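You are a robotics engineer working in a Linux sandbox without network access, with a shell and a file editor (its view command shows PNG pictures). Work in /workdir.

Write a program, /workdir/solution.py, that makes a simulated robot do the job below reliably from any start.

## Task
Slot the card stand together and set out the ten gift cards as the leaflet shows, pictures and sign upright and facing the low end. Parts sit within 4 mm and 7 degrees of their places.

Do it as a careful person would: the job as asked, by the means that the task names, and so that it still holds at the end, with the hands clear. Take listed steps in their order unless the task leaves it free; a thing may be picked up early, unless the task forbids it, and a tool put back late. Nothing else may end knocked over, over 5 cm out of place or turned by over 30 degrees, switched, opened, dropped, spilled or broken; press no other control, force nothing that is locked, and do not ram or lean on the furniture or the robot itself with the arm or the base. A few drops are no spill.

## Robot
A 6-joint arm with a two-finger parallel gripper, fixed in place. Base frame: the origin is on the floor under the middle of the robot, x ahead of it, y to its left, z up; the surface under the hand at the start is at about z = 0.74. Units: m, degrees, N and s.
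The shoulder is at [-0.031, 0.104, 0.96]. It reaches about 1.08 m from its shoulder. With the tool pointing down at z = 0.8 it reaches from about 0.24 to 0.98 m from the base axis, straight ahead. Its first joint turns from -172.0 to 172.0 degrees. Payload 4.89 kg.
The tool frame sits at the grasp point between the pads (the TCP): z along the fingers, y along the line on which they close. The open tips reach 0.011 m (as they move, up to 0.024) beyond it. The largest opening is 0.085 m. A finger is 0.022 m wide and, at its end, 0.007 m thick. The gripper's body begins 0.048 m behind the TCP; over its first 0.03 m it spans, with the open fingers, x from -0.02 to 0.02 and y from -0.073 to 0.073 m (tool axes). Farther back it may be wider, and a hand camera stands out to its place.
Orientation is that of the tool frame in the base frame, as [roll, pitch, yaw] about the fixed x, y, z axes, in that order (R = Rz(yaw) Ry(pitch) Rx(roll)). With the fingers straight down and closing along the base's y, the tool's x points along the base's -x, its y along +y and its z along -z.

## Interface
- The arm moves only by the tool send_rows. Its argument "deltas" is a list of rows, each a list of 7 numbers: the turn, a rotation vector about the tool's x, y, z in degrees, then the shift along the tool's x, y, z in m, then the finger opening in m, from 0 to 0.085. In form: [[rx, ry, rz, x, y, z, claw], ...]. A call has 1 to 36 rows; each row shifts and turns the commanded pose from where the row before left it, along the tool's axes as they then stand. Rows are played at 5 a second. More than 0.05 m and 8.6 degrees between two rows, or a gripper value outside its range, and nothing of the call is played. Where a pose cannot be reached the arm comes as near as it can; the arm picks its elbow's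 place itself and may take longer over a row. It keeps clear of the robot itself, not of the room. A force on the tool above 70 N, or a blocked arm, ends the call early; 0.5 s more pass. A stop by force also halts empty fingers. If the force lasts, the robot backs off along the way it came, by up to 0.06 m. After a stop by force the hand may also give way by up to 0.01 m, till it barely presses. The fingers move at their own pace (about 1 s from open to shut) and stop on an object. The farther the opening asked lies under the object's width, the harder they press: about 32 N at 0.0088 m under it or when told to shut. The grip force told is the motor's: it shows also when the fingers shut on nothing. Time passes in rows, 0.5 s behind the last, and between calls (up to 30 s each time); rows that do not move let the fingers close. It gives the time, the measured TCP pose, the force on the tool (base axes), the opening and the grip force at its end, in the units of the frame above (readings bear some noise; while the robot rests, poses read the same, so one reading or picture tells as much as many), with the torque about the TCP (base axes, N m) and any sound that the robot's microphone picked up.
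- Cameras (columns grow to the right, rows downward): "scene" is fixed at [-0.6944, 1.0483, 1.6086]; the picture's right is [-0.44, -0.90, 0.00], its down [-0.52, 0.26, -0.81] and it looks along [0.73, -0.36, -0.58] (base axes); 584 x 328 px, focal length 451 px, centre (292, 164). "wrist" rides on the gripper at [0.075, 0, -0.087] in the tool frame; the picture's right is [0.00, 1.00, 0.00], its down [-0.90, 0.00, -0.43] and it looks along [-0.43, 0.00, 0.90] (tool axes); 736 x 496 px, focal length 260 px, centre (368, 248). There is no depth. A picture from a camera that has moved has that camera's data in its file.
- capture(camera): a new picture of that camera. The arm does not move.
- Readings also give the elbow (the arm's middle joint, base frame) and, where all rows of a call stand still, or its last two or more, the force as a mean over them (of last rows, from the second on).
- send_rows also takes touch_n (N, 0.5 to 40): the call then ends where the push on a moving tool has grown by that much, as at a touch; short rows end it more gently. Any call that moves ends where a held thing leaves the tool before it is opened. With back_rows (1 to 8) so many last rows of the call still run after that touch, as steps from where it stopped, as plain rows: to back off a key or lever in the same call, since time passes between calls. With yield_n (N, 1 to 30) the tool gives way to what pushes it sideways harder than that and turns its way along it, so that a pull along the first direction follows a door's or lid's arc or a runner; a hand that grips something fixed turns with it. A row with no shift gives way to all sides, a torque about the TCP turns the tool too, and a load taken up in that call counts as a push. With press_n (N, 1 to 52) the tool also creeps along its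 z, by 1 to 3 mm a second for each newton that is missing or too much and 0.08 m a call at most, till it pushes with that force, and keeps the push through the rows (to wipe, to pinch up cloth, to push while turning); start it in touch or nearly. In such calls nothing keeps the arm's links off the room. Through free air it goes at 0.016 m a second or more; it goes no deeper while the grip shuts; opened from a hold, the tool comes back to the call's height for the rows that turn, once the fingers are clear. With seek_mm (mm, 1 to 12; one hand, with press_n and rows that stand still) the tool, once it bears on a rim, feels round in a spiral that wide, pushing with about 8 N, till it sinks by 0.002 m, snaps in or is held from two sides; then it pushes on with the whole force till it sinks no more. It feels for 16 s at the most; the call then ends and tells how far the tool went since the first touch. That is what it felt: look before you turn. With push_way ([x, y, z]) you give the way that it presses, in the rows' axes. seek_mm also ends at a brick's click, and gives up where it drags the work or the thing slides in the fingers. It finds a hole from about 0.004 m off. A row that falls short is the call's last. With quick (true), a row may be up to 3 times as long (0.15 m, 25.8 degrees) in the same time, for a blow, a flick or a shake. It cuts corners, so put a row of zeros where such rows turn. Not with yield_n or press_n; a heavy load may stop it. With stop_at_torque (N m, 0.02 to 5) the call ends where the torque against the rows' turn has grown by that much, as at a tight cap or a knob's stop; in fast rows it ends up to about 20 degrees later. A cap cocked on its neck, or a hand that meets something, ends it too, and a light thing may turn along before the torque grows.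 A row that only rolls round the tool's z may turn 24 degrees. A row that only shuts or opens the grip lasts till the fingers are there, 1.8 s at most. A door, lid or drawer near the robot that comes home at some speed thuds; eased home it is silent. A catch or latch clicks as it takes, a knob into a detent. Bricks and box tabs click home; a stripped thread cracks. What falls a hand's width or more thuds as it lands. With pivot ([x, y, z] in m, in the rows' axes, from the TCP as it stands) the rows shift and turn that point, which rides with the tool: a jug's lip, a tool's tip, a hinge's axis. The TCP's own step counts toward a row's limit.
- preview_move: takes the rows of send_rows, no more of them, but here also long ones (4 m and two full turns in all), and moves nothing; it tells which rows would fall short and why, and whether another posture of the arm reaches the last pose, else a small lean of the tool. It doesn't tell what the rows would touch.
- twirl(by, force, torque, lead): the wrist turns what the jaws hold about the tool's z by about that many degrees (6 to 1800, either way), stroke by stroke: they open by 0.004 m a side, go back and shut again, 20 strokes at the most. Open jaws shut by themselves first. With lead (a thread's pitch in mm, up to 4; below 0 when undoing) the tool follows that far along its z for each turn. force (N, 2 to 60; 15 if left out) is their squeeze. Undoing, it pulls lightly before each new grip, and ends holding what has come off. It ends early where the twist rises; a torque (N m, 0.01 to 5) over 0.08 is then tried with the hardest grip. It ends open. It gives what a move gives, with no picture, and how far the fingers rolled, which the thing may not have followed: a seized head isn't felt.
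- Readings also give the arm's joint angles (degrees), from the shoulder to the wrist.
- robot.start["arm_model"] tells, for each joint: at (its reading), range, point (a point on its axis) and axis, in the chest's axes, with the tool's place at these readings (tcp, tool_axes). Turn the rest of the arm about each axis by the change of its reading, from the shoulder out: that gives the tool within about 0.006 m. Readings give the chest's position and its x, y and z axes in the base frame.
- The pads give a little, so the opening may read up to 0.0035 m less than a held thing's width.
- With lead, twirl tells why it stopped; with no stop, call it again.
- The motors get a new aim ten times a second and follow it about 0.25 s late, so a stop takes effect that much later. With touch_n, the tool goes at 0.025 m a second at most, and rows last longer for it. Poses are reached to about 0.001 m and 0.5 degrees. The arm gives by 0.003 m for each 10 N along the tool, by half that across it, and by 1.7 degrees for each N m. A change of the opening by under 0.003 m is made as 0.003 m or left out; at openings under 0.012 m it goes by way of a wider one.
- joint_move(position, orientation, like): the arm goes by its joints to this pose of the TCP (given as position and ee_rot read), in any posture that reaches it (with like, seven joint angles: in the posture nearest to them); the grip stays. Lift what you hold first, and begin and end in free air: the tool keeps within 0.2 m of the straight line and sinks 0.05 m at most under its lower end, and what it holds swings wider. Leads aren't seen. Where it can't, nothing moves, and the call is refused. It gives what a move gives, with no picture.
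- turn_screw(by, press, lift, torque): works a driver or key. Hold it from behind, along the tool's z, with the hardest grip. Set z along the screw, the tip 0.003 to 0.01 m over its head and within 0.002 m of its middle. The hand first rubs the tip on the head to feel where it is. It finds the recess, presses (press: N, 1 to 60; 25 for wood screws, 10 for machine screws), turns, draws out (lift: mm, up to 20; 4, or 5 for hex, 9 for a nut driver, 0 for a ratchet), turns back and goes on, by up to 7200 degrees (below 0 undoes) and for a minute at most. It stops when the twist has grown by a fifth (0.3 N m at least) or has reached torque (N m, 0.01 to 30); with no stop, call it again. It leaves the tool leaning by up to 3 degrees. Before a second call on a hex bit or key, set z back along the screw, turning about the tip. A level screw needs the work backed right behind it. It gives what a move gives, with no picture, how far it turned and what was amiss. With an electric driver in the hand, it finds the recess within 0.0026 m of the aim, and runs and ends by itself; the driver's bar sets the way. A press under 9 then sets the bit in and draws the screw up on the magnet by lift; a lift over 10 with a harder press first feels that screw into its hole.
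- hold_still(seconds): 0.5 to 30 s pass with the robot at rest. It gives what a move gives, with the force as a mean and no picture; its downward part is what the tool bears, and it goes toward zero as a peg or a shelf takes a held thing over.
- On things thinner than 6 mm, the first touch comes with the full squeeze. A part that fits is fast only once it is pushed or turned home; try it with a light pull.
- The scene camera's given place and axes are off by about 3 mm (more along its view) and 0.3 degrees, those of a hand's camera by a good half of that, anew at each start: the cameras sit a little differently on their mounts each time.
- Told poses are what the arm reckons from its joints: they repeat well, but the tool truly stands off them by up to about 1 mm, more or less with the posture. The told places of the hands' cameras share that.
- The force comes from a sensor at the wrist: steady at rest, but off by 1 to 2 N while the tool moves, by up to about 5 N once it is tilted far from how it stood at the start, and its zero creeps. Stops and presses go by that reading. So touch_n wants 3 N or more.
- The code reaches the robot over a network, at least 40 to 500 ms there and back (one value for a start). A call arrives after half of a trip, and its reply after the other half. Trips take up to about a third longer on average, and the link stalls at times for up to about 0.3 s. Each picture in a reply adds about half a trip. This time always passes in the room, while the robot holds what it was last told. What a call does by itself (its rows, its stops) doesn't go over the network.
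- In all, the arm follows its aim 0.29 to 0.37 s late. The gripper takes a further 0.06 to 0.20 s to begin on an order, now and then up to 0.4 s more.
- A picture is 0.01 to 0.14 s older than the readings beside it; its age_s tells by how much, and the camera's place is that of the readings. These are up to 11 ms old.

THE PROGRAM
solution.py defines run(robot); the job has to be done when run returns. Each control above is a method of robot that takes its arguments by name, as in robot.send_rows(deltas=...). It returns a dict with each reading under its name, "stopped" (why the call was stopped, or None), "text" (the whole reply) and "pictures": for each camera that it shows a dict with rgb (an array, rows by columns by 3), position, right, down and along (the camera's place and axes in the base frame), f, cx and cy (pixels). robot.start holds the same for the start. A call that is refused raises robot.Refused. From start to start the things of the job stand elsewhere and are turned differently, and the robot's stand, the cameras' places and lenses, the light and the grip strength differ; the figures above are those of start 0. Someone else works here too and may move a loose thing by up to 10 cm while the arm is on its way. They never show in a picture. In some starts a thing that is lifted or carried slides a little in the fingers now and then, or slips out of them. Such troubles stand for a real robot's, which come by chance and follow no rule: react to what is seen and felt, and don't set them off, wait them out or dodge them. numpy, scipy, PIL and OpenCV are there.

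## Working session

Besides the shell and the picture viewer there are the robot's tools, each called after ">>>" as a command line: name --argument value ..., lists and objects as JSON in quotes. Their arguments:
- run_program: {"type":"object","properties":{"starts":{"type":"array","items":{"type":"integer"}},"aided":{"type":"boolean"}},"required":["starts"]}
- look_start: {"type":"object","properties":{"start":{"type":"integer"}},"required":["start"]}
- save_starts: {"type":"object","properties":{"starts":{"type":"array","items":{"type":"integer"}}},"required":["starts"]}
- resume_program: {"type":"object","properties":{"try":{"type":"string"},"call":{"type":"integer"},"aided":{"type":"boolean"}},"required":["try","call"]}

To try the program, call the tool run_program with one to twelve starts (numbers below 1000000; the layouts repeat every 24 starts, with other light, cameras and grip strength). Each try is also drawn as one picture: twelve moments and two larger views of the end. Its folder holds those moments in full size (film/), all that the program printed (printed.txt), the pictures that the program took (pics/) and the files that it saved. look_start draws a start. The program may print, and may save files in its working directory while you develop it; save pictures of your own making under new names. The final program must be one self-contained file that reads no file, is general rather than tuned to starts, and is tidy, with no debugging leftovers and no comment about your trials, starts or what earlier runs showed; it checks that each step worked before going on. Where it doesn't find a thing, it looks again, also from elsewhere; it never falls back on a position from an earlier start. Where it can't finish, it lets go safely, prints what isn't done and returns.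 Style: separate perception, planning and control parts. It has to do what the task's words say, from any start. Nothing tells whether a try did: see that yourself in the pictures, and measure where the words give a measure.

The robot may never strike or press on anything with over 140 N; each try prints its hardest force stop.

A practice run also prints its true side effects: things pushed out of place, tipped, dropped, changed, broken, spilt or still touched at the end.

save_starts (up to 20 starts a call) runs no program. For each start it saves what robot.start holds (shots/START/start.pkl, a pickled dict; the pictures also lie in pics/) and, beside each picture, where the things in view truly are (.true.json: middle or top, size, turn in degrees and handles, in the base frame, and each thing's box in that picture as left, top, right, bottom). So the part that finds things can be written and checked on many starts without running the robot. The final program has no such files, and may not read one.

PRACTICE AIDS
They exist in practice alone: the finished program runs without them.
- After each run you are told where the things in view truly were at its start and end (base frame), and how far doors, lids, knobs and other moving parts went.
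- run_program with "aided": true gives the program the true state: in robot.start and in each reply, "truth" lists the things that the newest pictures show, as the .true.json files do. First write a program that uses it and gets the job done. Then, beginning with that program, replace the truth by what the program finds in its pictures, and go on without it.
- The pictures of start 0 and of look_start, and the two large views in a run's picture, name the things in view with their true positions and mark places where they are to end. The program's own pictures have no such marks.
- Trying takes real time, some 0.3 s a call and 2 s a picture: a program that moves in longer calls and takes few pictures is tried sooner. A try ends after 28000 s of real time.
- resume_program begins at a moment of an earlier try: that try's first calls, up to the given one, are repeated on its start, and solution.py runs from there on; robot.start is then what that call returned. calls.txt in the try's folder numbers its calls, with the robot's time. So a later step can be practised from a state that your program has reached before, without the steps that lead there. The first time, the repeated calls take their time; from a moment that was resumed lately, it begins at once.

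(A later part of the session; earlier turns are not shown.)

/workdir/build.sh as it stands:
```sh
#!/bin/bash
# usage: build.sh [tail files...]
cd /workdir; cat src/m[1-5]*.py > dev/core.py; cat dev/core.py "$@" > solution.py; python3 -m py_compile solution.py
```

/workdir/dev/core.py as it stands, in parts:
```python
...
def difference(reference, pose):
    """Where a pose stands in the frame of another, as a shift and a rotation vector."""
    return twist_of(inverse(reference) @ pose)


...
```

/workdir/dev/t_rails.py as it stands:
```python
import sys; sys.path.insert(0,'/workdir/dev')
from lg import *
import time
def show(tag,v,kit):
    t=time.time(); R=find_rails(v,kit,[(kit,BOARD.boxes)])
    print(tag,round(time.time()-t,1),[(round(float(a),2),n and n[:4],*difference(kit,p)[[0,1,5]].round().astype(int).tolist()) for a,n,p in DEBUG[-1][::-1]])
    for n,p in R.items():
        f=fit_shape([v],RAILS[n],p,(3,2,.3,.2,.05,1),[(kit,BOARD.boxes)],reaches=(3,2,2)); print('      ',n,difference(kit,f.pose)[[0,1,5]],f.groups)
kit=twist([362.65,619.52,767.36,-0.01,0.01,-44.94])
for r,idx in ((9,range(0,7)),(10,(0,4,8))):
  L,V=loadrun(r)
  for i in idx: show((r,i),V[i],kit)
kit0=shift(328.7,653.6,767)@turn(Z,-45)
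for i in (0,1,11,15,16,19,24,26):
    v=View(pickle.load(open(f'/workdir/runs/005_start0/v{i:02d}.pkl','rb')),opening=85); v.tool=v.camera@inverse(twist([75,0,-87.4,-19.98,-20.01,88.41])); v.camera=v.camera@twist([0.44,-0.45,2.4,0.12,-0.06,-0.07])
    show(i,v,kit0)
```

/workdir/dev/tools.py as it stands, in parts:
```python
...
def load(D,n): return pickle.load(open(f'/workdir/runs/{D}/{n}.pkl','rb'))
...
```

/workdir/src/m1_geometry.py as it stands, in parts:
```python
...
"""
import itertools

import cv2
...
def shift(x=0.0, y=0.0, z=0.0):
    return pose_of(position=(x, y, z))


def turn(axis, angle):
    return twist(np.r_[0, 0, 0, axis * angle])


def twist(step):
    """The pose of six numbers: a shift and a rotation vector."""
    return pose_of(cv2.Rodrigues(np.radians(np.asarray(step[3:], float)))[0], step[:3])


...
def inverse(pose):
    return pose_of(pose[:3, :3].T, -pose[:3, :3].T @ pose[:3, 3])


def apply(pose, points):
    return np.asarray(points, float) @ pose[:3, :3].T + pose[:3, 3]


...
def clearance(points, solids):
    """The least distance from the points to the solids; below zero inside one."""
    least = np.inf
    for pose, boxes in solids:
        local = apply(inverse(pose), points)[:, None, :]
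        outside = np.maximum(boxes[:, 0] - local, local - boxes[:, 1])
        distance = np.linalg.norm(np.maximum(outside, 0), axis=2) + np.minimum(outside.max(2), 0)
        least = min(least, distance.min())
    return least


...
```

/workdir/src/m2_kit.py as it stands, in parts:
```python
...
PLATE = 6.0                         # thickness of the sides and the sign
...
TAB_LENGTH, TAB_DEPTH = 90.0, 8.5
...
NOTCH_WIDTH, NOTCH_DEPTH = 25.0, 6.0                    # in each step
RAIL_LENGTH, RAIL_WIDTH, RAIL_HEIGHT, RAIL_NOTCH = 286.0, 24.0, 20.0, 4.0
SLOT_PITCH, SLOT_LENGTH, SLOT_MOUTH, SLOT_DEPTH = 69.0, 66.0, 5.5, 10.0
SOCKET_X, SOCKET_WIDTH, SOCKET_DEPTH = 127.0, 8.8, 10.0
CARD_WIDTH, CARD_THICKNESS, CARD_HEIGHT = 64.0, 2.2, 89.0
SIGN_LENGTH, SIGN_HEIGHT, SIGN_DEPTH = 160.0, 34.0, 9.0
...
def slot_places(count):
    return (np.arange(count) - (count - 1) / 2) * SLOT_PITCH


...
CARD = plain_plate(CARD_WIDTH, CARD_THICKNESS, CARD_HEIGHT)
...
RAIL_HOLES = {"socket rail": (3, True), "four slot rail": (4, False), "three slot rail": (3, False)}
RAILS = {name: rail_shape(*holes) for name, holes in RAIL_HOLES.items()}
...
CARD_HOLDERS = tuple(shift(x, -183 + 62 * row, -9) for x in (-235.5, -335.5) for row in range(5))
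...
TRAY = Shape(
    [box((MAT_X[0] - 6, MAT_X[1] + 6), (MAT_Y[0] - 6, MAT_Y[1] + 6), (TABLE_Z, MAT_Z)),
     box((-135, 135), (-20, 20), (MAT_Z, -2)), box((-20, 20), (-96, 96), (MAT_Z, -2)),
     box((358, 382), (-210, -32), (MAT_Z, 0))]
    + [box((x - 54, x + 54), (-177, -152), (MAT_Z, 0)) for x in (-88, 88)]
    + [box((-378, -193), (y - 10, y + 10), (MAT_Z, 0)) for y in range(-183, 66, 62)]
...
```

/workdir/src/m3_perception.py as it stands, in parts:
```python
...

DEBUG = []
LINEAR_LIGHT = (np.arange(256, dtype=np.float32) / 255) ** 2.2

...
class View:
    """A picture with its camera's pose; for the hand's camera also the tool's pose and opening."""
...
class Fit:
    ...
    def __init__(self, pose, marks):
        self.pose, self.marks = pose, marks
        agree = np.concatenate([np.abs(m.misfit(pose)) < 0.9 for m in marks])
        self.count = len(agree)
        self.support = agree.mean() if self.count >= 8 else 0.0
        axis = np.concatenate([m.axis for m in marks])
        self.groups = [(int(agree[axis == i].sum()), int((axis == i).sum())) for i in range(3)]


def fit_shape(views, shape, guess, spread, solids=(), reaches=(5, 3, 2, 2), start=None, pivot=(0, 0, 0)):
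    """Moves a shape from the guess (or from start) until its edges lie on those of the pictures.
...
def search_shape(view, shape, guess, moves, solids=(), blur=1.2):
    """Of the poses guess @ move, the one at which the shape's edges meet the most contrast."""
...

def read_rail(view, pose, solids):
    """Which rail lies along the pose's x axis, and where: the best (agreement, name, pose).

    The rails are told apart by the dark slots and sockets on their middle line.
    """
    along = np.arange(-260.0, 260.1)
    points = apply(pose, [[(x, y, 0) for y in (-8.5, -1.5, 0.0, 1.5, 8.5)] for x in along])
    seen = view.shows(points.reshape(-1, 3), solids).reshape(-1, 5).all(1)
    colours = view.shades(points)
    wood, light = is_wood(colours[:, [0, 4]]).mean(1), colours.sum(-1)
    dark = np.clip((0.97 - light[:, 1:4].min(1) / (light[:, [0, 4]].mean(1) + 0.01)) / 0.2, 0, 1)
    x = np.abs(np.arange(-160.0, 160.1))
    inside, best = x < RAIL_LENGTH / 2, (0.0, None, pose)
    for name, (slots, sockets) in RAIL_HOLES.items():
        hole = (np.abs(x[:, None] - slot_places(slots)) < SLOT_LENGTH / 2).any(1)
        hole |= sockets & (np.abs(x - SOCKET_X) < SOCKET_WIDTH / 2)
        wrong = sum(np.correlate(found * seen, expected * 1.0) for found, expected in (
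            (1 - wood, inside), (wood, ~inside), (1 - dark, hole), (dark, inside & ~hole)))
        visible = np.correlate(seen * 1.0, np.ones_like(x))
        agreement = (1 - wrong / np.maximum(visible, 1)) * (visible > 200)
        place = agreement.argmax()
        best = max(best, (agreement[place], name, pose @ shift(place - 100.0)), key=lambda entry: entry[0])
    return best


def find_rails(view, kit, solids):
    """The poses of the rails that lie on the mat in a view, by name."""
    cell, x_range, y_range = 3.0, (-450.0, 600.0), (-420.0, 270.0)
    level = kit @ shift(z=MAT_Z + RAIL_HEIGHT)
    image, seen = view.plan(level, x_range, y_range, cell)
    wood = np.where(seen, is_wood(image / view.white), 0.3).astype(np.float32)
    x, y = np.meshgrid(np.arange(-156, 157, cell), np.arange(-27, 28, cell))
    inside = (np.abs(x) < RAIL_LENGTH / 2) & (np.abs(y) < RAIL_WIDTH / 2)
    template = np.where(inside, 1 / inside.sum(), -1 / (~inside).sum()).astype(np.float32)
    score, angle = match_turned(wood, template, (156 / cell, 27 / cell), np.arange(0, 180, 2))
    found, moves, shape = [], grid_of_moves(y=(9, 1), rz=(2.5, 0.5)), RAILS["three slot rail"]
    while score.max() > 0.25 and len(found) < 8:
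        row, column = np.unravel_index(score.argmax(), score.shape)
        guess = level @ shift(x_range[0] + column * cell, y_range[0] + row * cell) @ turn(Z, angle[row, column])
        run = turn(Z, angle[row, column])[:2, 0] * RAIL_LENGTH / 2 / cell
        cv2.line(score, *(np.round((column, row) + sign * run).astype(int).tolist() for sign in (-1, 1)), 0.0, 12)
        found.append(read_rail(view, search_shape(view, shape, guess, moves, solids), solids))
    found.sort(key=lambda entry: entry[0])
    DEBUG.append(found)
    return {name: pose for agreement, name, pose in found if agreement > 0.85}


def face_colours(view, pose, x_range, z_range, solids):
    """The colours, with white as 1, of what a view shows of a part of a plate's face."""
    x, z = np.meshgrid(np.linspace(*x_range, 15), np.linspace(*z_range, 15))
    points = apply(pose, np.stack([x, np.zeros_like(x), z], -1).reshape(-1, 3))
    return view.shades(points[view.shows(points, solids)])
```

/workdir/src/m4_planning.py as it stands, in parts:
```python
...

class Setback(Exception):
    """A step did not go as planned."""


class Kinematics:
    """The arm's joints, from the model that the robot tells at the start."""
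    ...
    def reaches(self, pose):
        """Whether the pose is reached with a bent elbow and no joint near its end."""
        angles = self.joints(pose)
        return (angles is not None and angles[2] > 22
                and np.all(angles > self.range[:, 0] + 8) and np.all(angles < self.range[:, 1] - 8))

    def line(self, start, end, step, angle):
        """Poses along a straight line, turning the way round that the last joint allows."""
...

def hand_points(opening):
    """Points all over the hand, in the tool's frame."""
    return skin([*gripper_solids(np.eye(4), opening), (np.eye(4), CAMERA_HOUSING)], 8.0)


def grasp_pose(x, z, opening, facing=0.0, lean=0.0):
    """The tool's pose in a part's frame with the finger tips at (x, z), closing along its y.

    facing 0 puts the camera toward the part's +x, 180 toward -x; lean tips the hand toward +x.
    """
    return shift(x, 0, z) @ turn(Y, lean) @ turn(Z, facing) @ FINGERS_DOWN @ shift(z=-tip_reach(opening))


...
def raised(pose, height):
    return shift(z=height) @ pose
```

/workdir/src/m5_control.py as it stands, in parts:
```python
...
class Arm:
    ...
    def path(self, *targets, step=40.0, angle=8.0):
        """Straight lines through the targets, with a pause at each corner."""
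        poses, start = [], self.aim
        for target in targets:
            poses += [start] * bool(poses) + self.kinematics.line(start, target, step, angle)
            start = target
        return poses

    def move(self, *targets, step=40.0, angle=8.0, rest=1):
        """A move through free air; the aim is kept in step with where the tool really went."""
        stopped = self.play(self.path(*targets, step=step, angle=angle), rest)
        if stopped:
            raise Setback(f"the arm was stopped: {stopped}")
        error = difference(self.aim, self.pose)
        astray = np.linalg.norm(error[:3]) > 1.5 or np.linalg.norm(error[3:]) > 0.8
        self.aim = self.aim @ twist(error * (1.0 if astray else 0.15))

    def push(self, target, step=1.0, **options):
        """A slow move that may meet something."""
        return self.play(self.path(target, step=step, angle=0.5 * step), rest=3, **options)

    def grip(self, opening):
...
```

```bash
cd /workdir && python3 - <<'E'
p='src/m3_perception.py'; s=open(p).read()
s=s.replace('''    dark = np.clip((0.97 - light[:, 1:4].min(1) / (light[:, [0, 4]].mean(1) + 0.01)) / 0.2, 0, 1)
''','''    dimming = 1 - light[:, 1:4].min(1) / (light[:, [0, 4]].min(1) + 0.01)
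    dark, black = np.clip((dimming - 0.03) / 0.2, 0, 1), np.clip((dimming - 0.15) / 0.3, 0, 1)
''')
s=s.replace('''        hole = (np.abs(x[:, None] - slot_places(slots)) < SLOT_LENGTH / 2).any(1)
        hole |= sockets & (np.abs(x - SOCKET_X) < SOCKET_WIDTH / 2)
        wrong = sum(np.correlate(found * seen, expected * 1.0) for found, expected in (
            (1 - wood, inside), (wood, ~inside), (1 - dark, hole), (dark, inside & ~hole)))
''','''        slot = (np.abs(x[:, None] - slot_places(slots)) < SLOT_LENGTH / 2).any(1)
        socket = sockets & (np.abs(x - SOCKET_X) < SOCKET_WIDTH / 2)
        wrong = sum(np.correlate(found * seen, expected * 1.0) for found, expected in (
            (1 - wood, inside), (wood, ~inside), (1 - dark, slot), (1 - black, socket), (black, inside & ~slot & ~socket)))
''')
s=s.replace('''        found.append(read_rail(view, search_shape(view, shape, guess, moves, solids), solids))
    found.sort(key=lambda entry: entry[0])
    DEBUG.append(found)
    return {name: pose for agreement, name, pose in found if agreement > 0.85}
''','''        found.append(read_rail(view, search_shape(view, shape, guess, moves, solids), solids))
    rails = {}
    found.sort(key=lambda entry: entry[0])
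    DEBUG.append(found)
    for agreement, name, pose in found:
        if agreement > 0.8:
            fit = fit_shape([view], RAILS[name], pose, (3, 2, 0.3, 0.2, 0.05, 1), solids, reaches=(3, 2, 2))
            if fit.support > 0.65:
                rails[name] = fit.pose
    return rails
''')
s=s.replace('''        self.support = agree.mean() if self.count >= 8 else 0.0
        axis = np.concatenate([m.axis for m in marks])
        self.groups = [(int(agree[axis == i].sum()), int((axis == i).sum())) for i in range(3)]
''','''        axis = np.concatenate([m.axis for m in marks])
        groups = [agree[axis == i] for i in range(3)]
        self.support = min((group.mean() for group in groups if len(group) >= 7), default=0.0)
        self.groups = [(int(group.sum()), len(group)) for group in groups]
''')
open(p,'w').write(s)
p='dev/t_rails.py'; s=open(p).read()
a=s.index('    for n,p in R.items()'); b=s.index('kit=twist')
s=s[:a]+"    print('     ',{n:difference(kit,p)[[0,1,5]].round(1).tolist() for n,p in R.items()})\n"+s[b:]
s=s.replace('DEBUG[-1][::-1]','DEBUG[-1][::-1][:4]')
open(p,'w').write(s)
E
./build.sh; python3 dev/t_rails.py
```

```text
(9, 0) 0.4 [(0.85, 'four', 321, -48, 90), (0.45, 'four', 49, -228, 0), (0.45, 'four', -210, -229, 0), (0.44, 'thre', 192, -55, 90)]
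      {'four slot rail': [321.1, -48.1, 90.1]}
(9, 1) 0.5 [(0.72, 'thre', -16, -74, 0), (0.5, 'thre', -34, -164, 1), (0.37, 'thre', 182, -74, 90), (0.36, 'thre', 5, 71, -1)]
      {}
(9, 2) 0.5 [(0.97, 'four', 311, -59, 90), (0.96, 'sock', 200, -59, 90), (0.72, 'thre', -17, -74, 0), (0.62, 'four', -337, -120, 0)]
      {'socket rail': [200.0, -58.9, 90.0], 'four slot rail': [311.7, -59.0, 90.0]}
(9, 3) 0.4 [(0.86, 'thre', -22, -71, -1), (0.33, 'thre', -189, -396, 33), (0.29, 'thre', 70, 72, 0), (0.0, None, -309, -418, -1)]
      {}
(9, 4) 0.5 [(0.97, 'sock', 200, -59, 90), (0.7, 'thre', -7, -72, 0), (0.6, 'four', 0, -159, 0), (0.46, 'thre', 157, -159, 0)]
      {'socket rail': [200.0, -59.2, 90.0]}
(9, 5) 0.4 [(0.72, 'thre', 5, -73, -2), (0.57, 'thre', 195, -51, 86), (0.41, 'thre', -311, 64, 179), (0.39, 'thre', 16, 83, 0)]
      {}
(9, 6) 0.4 [(0.88, 'thre', 21, -71, 0), (0.31, 'thre', 53, 72, 0), (0.28, 'sock', -4, -274, 102), (0.03, 'thre', 51, 195, 15)]
      {}
(10, 0) 0.4 [(0.99, 'sock', 200, -59, 90), (0.49, 'thre', 80, -162, -1), (0.15, 'thre', 408, 48, 36), (0.0, None, 255, -147, 88)]
      {'socket rail': [200.5, -58.9, 90.0]}
(10, 4) 0.4 [(1.0, 'four', 312, -59, 90), (0.0, None, 256, -48, 90), (0.0, None, 138, -111, 92), (0.0, None, 125, 51, 90)]
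      {'four slot rail': [312.6, -59.0, 90.0]}
(10, 8) 0.5 [(0.99, 'sock', 256, -59, 90), (0.83, 'four', 256, -22, 90), (0.22, 'thre', 44, 17, 131), (0.0, None, 125, 51, 88)]
      {'socket rail': [256.4, -58.9, 90.0]}
0 0.5 [(0.97, 'four', 312, -59, 90), (0.97, 'thre', 256, -58, 88), (0.96, 'sock', 200, -59, 88), (0.72, 'thre', -4, -73, 0)]
      {'socket rail': [200.3, -59.2, 90.0], 'three slot rail': [256.3, -59.3, 89.9], 'four slot rail': [312.2, -59.3, 90.0]}
1 0.5 [(0.97, 'four', 312, -59, 90), (0.97, 'thre', 257, -59, 90), (0.97, 'sock', 201, -59, 90), (0.68, 'thre', 383, -108, 90)]
      {'socket rail': [200.7, -59.0, 90.0], 'three slot rail': [256.6, -59.1, 90.0], 'four slot rail': [312.5, -59.1, 90.0]}
11 0.5 [(0.99, 'four', 312, -59, 90), (0.99, 'sock', 200, -59, 90), (0.98, 'thre', 256, -59, 90), (0.54, 'thre', 200, 10, 88)]
      {'three slot rail': [256.3, -59.1, 90.0], 'socket rail': [200.3, -59.0, 89.9], 'four slot rail': [312.2, -59.1, 90.0]}
15 0.6 [(1.0, 'four', 312, -59, 90), (0.99, 'sock', 200, -59, 90), (0.99, 'thre', 256, -59, 90), (0.5, 'thre', 23, 83, 1)]
      {'three slot rail': [256.4, -58.9, 90.0], 'socket rail': [200.4, -58.9, 89.9], 'four slot rail': [312.4, -58.9, 90.0]}
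16 0.6 [(0.99, 'four', 312, -59, 90), (0.97, 'thre', 256, -59, 90), (0.96, 'sock', 200, -59, 90), (0.55, 'sock', 256, -128, 90)]
      {'socket rail': [200.2, -59.0, 89.9], 'three slot rail': [256.2, -58.9, 90.0], 'four slot rail': [312.2, -59.0, 90.0]}
19 0.6 [(0.99, 'sock', 220, -36, 90), (0.98, 'four', 312, -59, 90), (0.97, 'thre', 256, -59, 90), (0.64, 'thre', 313, -127, 88)]
      {'three slot rail': [256.3, -59.1, 90.0], 'four slot rail': [312.3, -59.2, 90.0], 'socket rail': [219.6, -35.7, 90.1]}
24 0.6 [(0.97, 'sock', 220, -36, 90), (0.95, 'four', 312, -59, 90), (0.92, 'thre', 256, -59, 90), (0.78, 'four', 372, -170, 90)]
      {'three slot rail': [256.5, -59.0, 89.9], 'four slot rail': [312.3, -59.1, 89.9], 'socket rail': [219.7, -35.6, 90.1]}
26 0.6 [(0.98, 'sock', 220, -36, 90), (0.98, 'four', 312, -59, 90), (0.98, 'thre', 256, -59, 90), (0.72, 'four', 5, -164, 0)]
      {'three slot rail': [256.5, -59.0, 89.9], 'four slot rail': [312.5, -59.2, 90.0], 'socket rail': [219.8, -35.8, 90.1]}
```

```bash
cd /workdir && cat >> src/m4_planning.py <<'E'
# ======================================================================================
# Planning: how each kind of part is handled
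# ======================================================================================

def spiral(pitch_x, pitch_y, count):
    """Offsets around a place, the nearest first."""
    cells = sorted(itertools.product(range(-4, 5), repeat=2), key=lambda c: np.hypot(*c))
    return [(i * pitch_x, j * pitch_y) for i, j in cells[:count]]


class Part:
    """A piece of the kit.  Its origin lies where it is set in; the fingers close along its y."""

    width = PLATE               # between the pads
    gaps = (9.0, 5.0, 3.0)      # room left beside it for each finger, the most first
    release = 4.0               # how far each finger backs off to let go
    hover = 32.0                # height over the grasp from which it is looked at
    rim = TAB_DEPTH             # height over its seat at which it begins to go in
    tilt = 0.0                  # it goes in with its top leaning toward the low end by this much
    hook = 0.0                  # ... and feels for its seat this far to the back and the front
    turns = (0,)                # turns about z after which it looks the same
    play = (0.7, 0.5, 0.3, 4.0, 0.3, 0.4)       # how freely it stands in a slot
    offsets = spiral(0.7, 0.7, 21)              # where to try when it does not go in

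    def __init__(self, name, shape, pose, bearers=(), place=None):
        self.name, self.shape, self.pose, self.bearers, self.place = name, shape, pose, bearers, place
        self.done = False

    def solid(self):
        return self.pose, self.shape.boxes

    def seat(self):
        return self.bearers[0].pose @ self.place

    def entering(self, seat, x, y, z):
        """Its pose on the way in, at an offset from the seat."""
        return seat @ shift(x, y, z) @ turn(X, self.tilt)

    def misplacement(self):
        return min((difference(self.seat(), self.pose @ turn(Z, angle)) for angle in self.turns),
                   key=lambda error: abs(error[5]))

    def is_seated(self):
        error = np.abs(self.misplacement())
        return np.all(error < self.tolerance)


class Side(Part):
    tolerance = (2.0, 2.0, 1.5, 2.0, 1.2, 2.0)

    def grasps(self):
        return [grasp_pose(-3, 36, self.width, 180)]


class Rail(Part):
    """It goes in tilted: its front edge finds the steps' notches, and the hand clears the rail above."""

    width, gaps, release, hover, turns = RAIL_WIDTH, (7.0, 4.0, 2.0, 1.2), 2.5, 45.0, (0, 180)
    rim, tilt, hook = NOTCH_DEPTH + RAIL_NOTCH, 8.0, 1.2
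    play = (2.0, 2.0, 0.5, 1.0, 0.3, 1.0)
    offsets = [(x, 0.0) for x in (0, 0, 0.5, -0.5, 1.0, -1.0, 0.25, -0.25, 0.75, -0.75, 1.5, -1.5, 2.0, -2.0)]
    tolerance = (3.0, 2.0, 1.3, 3.0, 0.6, 1.0)

    def seat(self):
        board, *sides = self.bearers
        notches = [apply(inverse(board.pose) @ side.pose, self.place) for side in sides]
        x, y, _ = np.mean(notches, axis=0)
        return board.pose @ shift(x, y, self.place[2] + RAIL_HEIGHT - self.rim)

    def entering(self, seat, x, y, z):
        ceiling = RAIL_NOTCH - RAIL_HEIGHT
        rise = RAIL_WIDTH / 2 * np.sin(np.radians(self.tilt))
        return seat @ shift(x, y, z + ceiling + rise) @ turn(X, self.tilt) @ shift(z=-ceiling)

    def grasps(self):
        return [grasp_pose(x, -depth, self.width, facing) for x in (0, 20, -20, 40, -40, 60, -60, 80, -80)
                for depth in (12, 8, 5.5) for facing in (0, 180)]


class Card(Part):
    width, gaps, release, hover, rim, tilt = CARD_THICKNESS, (9.0, 6.0, 4.0), 4.0, 30.0, SLOT_DEPTH, -1.7
    offsets = spiral(1.0, 1.3, 21)
    tolerance = (2.5, 2.5, 2.5, 6.5, 2.5, 3.0)

    def grasps(self):
        return [grasp_pose(0, CARD_HEIGHT - depth, self.width, facing, lean) for lean in (0, 15, 25, 35, 45)
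                for facing in (0, 180) for depth in (16, 12)]


class Topper(Part):
    rim, turns = SOCKET_DEPTH, (0, 180)
    play = (0.5, 0.5, 0.3, 2.0, 2.0, 2.0)
    tolerance = (2.0, 2.0, 2.5, 6.0, 6.0, 6.5)

    def grasps(self):
        return [grasp_pose(0, 67, self.width, facing) for facing in (0, 180)]


class Sign(Part):
    """It is held by one end with the hand leaning outward, clear of the cards behind its slot."""

    release, rim, tilt = 3.0, SIGN_DEPTH, 3.0
    tolerance = (2.0, 2.0, 2.0, 6.5, 1.2, 2.0)

    def grasps(self):
        return [grasp_pose(end * x, 24, self.width, facing if end > 0 else 180 - facing, end * lean)
                for x, lean in ((70, 50), (74, 55)) for facing in (180, 0) for end in (1, -1)]


def plan_grasp(kinematics, part, seat, solids):
    """The first grasp that is in reach and clear of all else, both where the part is and at the seat.

    Returns the part's pose as it is to be taken, the tool's pose in that frame, and the opening.
    """
    def clear(pose, opening, margin):
        return clearance(apply(pose, hand_points(opening)), solids) > margin

    def in_reach(pose):
        return kinematics.reaches(pose) and kinematics.reaches(raised(pose, 100))

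    for margin in (1.5, 0.3):
        for grasp, angle in itertools.product(part.grasps(), part.turns):
            pose, seated = part.pose @ turn(Z, angle), part.entering(seat, 0, 0, 0) @ grasp
            if not (clear(seated, part.width, margin) and clear(seated, part.width + 2 * part.release, margin)):
                continue
            for opening in part.width + 2 * np.array(part.gaps):
                if clear(pose @ grasp, opening, margin):
                    if in_reach(pose @ grasp) and in_reach(seated):
                        return pose, grasp, opening
                    break
    raise Setback(f"there is no room to grip the {part.name}")


E
python3 - <<'E'
p='/workdir/src/m5_control.py'; s=open(p).read()
s=s.replace('''class Setback(Exception):
    """A step did not go as planned."""


''','')
a=s.index('    def move(self'); b=s.index('    def push(')
s=s[:a]+'''    def follow(self, poses, rest=2):
        """A move through free air; the aim is kept in step with where the tool really went."""
        stopped = self.play(poses, rest)
        if stopped:
            raise Setback(f"the arm was stopped: {stopped}")
        error = difference(self.aim, self.pose)
        astray = np.linalg.norm(error[:3]) > 2.0 or np.linalg.norm(error[3:]) > 0.8
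        self.aim = self.aim @ twist(error * (1.0 if astray else 0.15))

    def move(self, *targets, step=40.0, angle=8.0, rest=2):
        self.follow(self.path(*targets, step=step, angle=angle), rest)

    def sweep(self, corners, goal):
        """Rises to the first corner, passes through all of them, and comes down to the goal."""
        fine = [pose for a, b in zip(corners, corners[1:]) for pose in self.kinematics.line(a, b, 10.1, 2.6)]
        rise = self.kinematics.line(self.aim, corners[0], 30.0, 8.0)
        descent = self.kinematics.line(corners[-1], goal, 25.0, 8.0)
        self.follow([*rise, None, *fine[2::3], corners[-1], None, *descent])

'''+s[b:]
s=s.replace('''    def push(self, target, step=1.0, **options):
        """A slow move that may meet something."""
        return self.play(self.path(target, step=step, angle=0.5 * step), rest=3, **options)
''','''    def push(self, *targets, step=2.0, limit=15.0):
        """A slow move that may meet something, and ends early if that takes more than limit newtons."""
        return self.play(self.path(*targets, step=step, angle=step), rest=3, touch_n=limit)
''')
open(p,'w').write(s)
p='/workdir/src/m3_perception.py'; s=open(p).read()
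s=s.replace("def read_rail(view, pose, solids):","def read_rail(view, pose, names, solids):").replace("    for name, (slots, sockets) in RAIL_HOLES.items():\n","    for name in names:\n        slots, sockets = RAIL_HOLES[name]\n")
s=s.replace("def find_rails(view, kit, solids):","def find_rails(view, kit, names, solids):").replace("guess, moves, solids), solids))","guess, moves, solids), names, solids))")
s=s.replace("    DEBUG.append(found)\n","").replace("DEBUG = []\n","")
open(p,'w').write(s)
p='/workdir/src/m4_planning.py'; s=open(p).read()
s=s.replace("def hand_points(opening):","@functools.lru_cache(maxsize=None)\ndef hand_points(opening):").replace("CAMERA_HOUSING)], 8.0)","CAMERA_HOUSING)], 7.0)")
open(p,'w').write(s)
p='/workdir/src/m1_geometry.py'; s=open(p).read()
s=s.replace("import itertools\n","import functools\nimport itertools\n")
s=s.replace('''        local = apply(inverse(pose), points)[:, None, :]
        outside = np.maximum(boxes[:, 0] - local, local - boxes[:, 1])
        distance = np.linalg.norm(np.maximum(outside, 0), axis=2) + np.minimum(outside.max(2), 0)
        least = min(least, distance.min())
''','''        local = apply(inverse(pose), points)
        near = (boxes[:, 0] < local.max(0) + 20).all(1) & (boxes[:, 1] > local.min(0) - 20).all(1)
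        for low, high in boxes[near]:
            outside = np.maximum(low - local, local - high)
            least = min(least, (np.linalg.norm(np.maximum(outside, 0), axis=1) + np.minimum(outside.max(1), 0)).min())
''')
s=s.replace('"""The least distance from the points to the solids; below zero inside one."""','"""The least distance from the points to the solids near them; below zero inside one."""')
open(p,'w').write(s)
E
cd /workdir; ./build.sh; python3 - <<'E'
import sys; sys.path.insert(0,'/workdir/dev')
from lg import *
import json
# card colours in the earlier close views
kit0=shift(328.7,653.6,767)@turn(Z,-45)
names='blue green white red orange teal black purple pink yellow'.split()
def V5(i):
    v=View(pickle.load(open(f'/workdir/runs/005_start0/v{i:02d}.pkl','rb')),opening=85); v.tool=v.camera@inverse(twist([75,0,-87.4,-19.98,-20.01,88.41])); v.camera=v.camera@twist([0.44,-0.45,2.4,0.12,-0.06,-0.07]); return v
poses=[kit0@h@turn(X,-3) for h in CARD_HOLDERS]
for i in (31,33,34):
    v=V5(i); print(i,difference(kit0,v.camera)[:3],v.white)
    for n,p in zip(names,poses):
        sol=[(q,CARD.boxes) for q in poses if q is not p]
        c=face_colours(v,p,(-26,26),(72,84),sol); f=fit_shape([v],CARD,p,(1,.5,.3,3,.3,.5),sol+[(kit0,TRAY.boxes)])
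        if len(c): print('  ',n,len(c),np.median(c,0),apply(inverse(p),v.camera[:3,3])[1].round(),difference(p,f.pose),f.groups)
E
```

```text
31 [-235.76 -298.68  161.52] [208. 201. 195.]
   blue 225 [0.38 0.51 0.69] -124.0 [ 0.6   0.43 -0.02 -0.51  0.03 -0.3 ] [(37, 38), (0, 0), (37, 40)]
   green 225 [0.38 0.48 0.35] -186.0 [ 0.62  0.01 -0.17 -0.94  0.05 -0.  ] [(20, 28), (0, 0), (16, 16)]
   white 225 [0.72 0.72 0.71] -248.0 [ 0.78 -0.01  0.18 -2.09 -0.03  0.07] [(21, 22), (0, 0), (8, 8)]
   red 225 [0.64 0.25 0.23] -310.0 [ 0.65 -0.   -0.12 -1.    0.07 -0.  ] [(20, 20), (0, 0), (5, 6)]
   orange 210 [0.81 0.52 0.28] -372.0 [ 0.73 -0.   -0.03 -1.    0.02  0.02] [(16, 16), (0, 0), (4, 4)]
   teal 225 [0.27 0.6  0.6 ] -124.0 [ 1.03  0.45  0.1  -0.58 -0.06 -0.4 ] [(22, 38), (1, 1), (56, 62)]
   black 65 [0.16 0.16 0.16] -186.0 [ 1.27  0.19  0.07 -0.53 -0.02  0.15] [(1, 1), (0, 0), (33, 35)]
   purple 56 [0.46 0.36 0.58] -248.0 [ 1.06  0.06 -0.02 -1.12  0.02  0.09] [(8, 8), (0, 0), (22, 26)]
   pink 164 [0.75 0.55 0.61] -310.0 [ 1.03  0.03 -0.05 -1.42  0.04  0.07] [(16, 16), (0, 0), (20, 22)]
   yellow 212 [0.84 0.75 0.33] -372.0 [ 1.21  0.02 -0.09 -0.54  0.07  0.05] [(16, 16), (0, 0), (21, 22)]
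33 [-286.75 -134.81  237.63] [248. 243. 238.]
   blue 225 [0.26 0.36 0.45] 35.0 [-1.34 -0.45 -0.02  0.25 -0.13 -0.05] [(1, 44), (1, 2), (31, 62)]
   green 225 [0.46 0.58 0.42] -27.0 [-0.65  0.15  0.1  -0.84  0.16 -0.31] [(35, 36), (0, 2), (33, 52)]
   white 225 [0.7  0.69 0.68] -89.0 [ 0.59  0.01  0.07 -0.92  0.01 -0.12] [(32, 32), (0, 0), (42, 48)]
   red 193 [0.6  0.23 0.21] -151.0 [ 0.61 -0.22  0.04 -1.08 -0.09 -0.23] [(15, 22), (0, 0), (32, 35)]
   orange 225 [0.72 0.45 0.23] -212.0 [ 0.78  0.05  0.04 -1.13  0.06 -0.  ] [(21, 24), (0, 0), (30, 36)]
   teal 225 [0.4  0.49 0.48] 35.0 [-0.32  0.58 -0.03 -0.93  0.2  -0.4 ] [(1, 44), (0, 2), (29, 61)]
   black 225 [0.22 0.21 0.21] -27.0 [ 0.78  0.58 -0.02 -0.24  0.04 -0.07] [(34, 36), (2, 2), (32, 52)]
   purple 225 [0.52 0.4  0.64] -89.0 [ 0.66  0.21 -0.04 -0.95 -0.05 -0.15] [(31, 32), (0, 0), (42, 48)]
   pink 200 [0.78 0.57 0.63] -151.0 [ 0.65  0.15 -0.02 -1.08  0.09  0.01] [(21, 23), (0, 0), (35, 36)]
   yellow 225 [0.77 0.67 0.29] -212.0 [ 0.99  0.05  0.01 -1.07 -0.01  0.04] [(12, 24), (0, 0), (32, 36)]
34 [-285.91  -34.8   238.84] [231. 226. 222.]
   white 225 [1.01 1.   0.99] 11.0 [ 0.22 -0.98  0.01 -0.19  0.28 -0.08] [(20, 41), (0, 2), (34, 56)]
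   red 225 [0.66 0.27 0.25] -51.0 [ 0.53  0.18  0.13 -0.87  0.14 -0.1 ] [(33, 34), (2, 2), (38, 49)]
   orange 223 [0.73 0.46 0.23] -113.0 [ 0.74 -0.04  0.1  -1.01  0.09 -0.2 ] [(12, 22), (0, 0), (41, 44)]
   purple 225 [0.69 0.58 0.76] 11.0 [-1.07  0.63  0.03  0.8  -0.03 -0.28] [(30, 41), (0, 2), (32, 56)]
   pink 225 [0.82 0.61 0.66] -51.0 [ 0.62  0.57 -0.1  -0.75  0.16  0.01] [(34, 34), (2, 2), (49, 49)]
   yellow 223 [0.85 0.74 0.32] -113.0 [ 0.87  0.1   0.02 -1.02  0.24  0.15] [(23, 24), (0, 0), (44, 44)]
```

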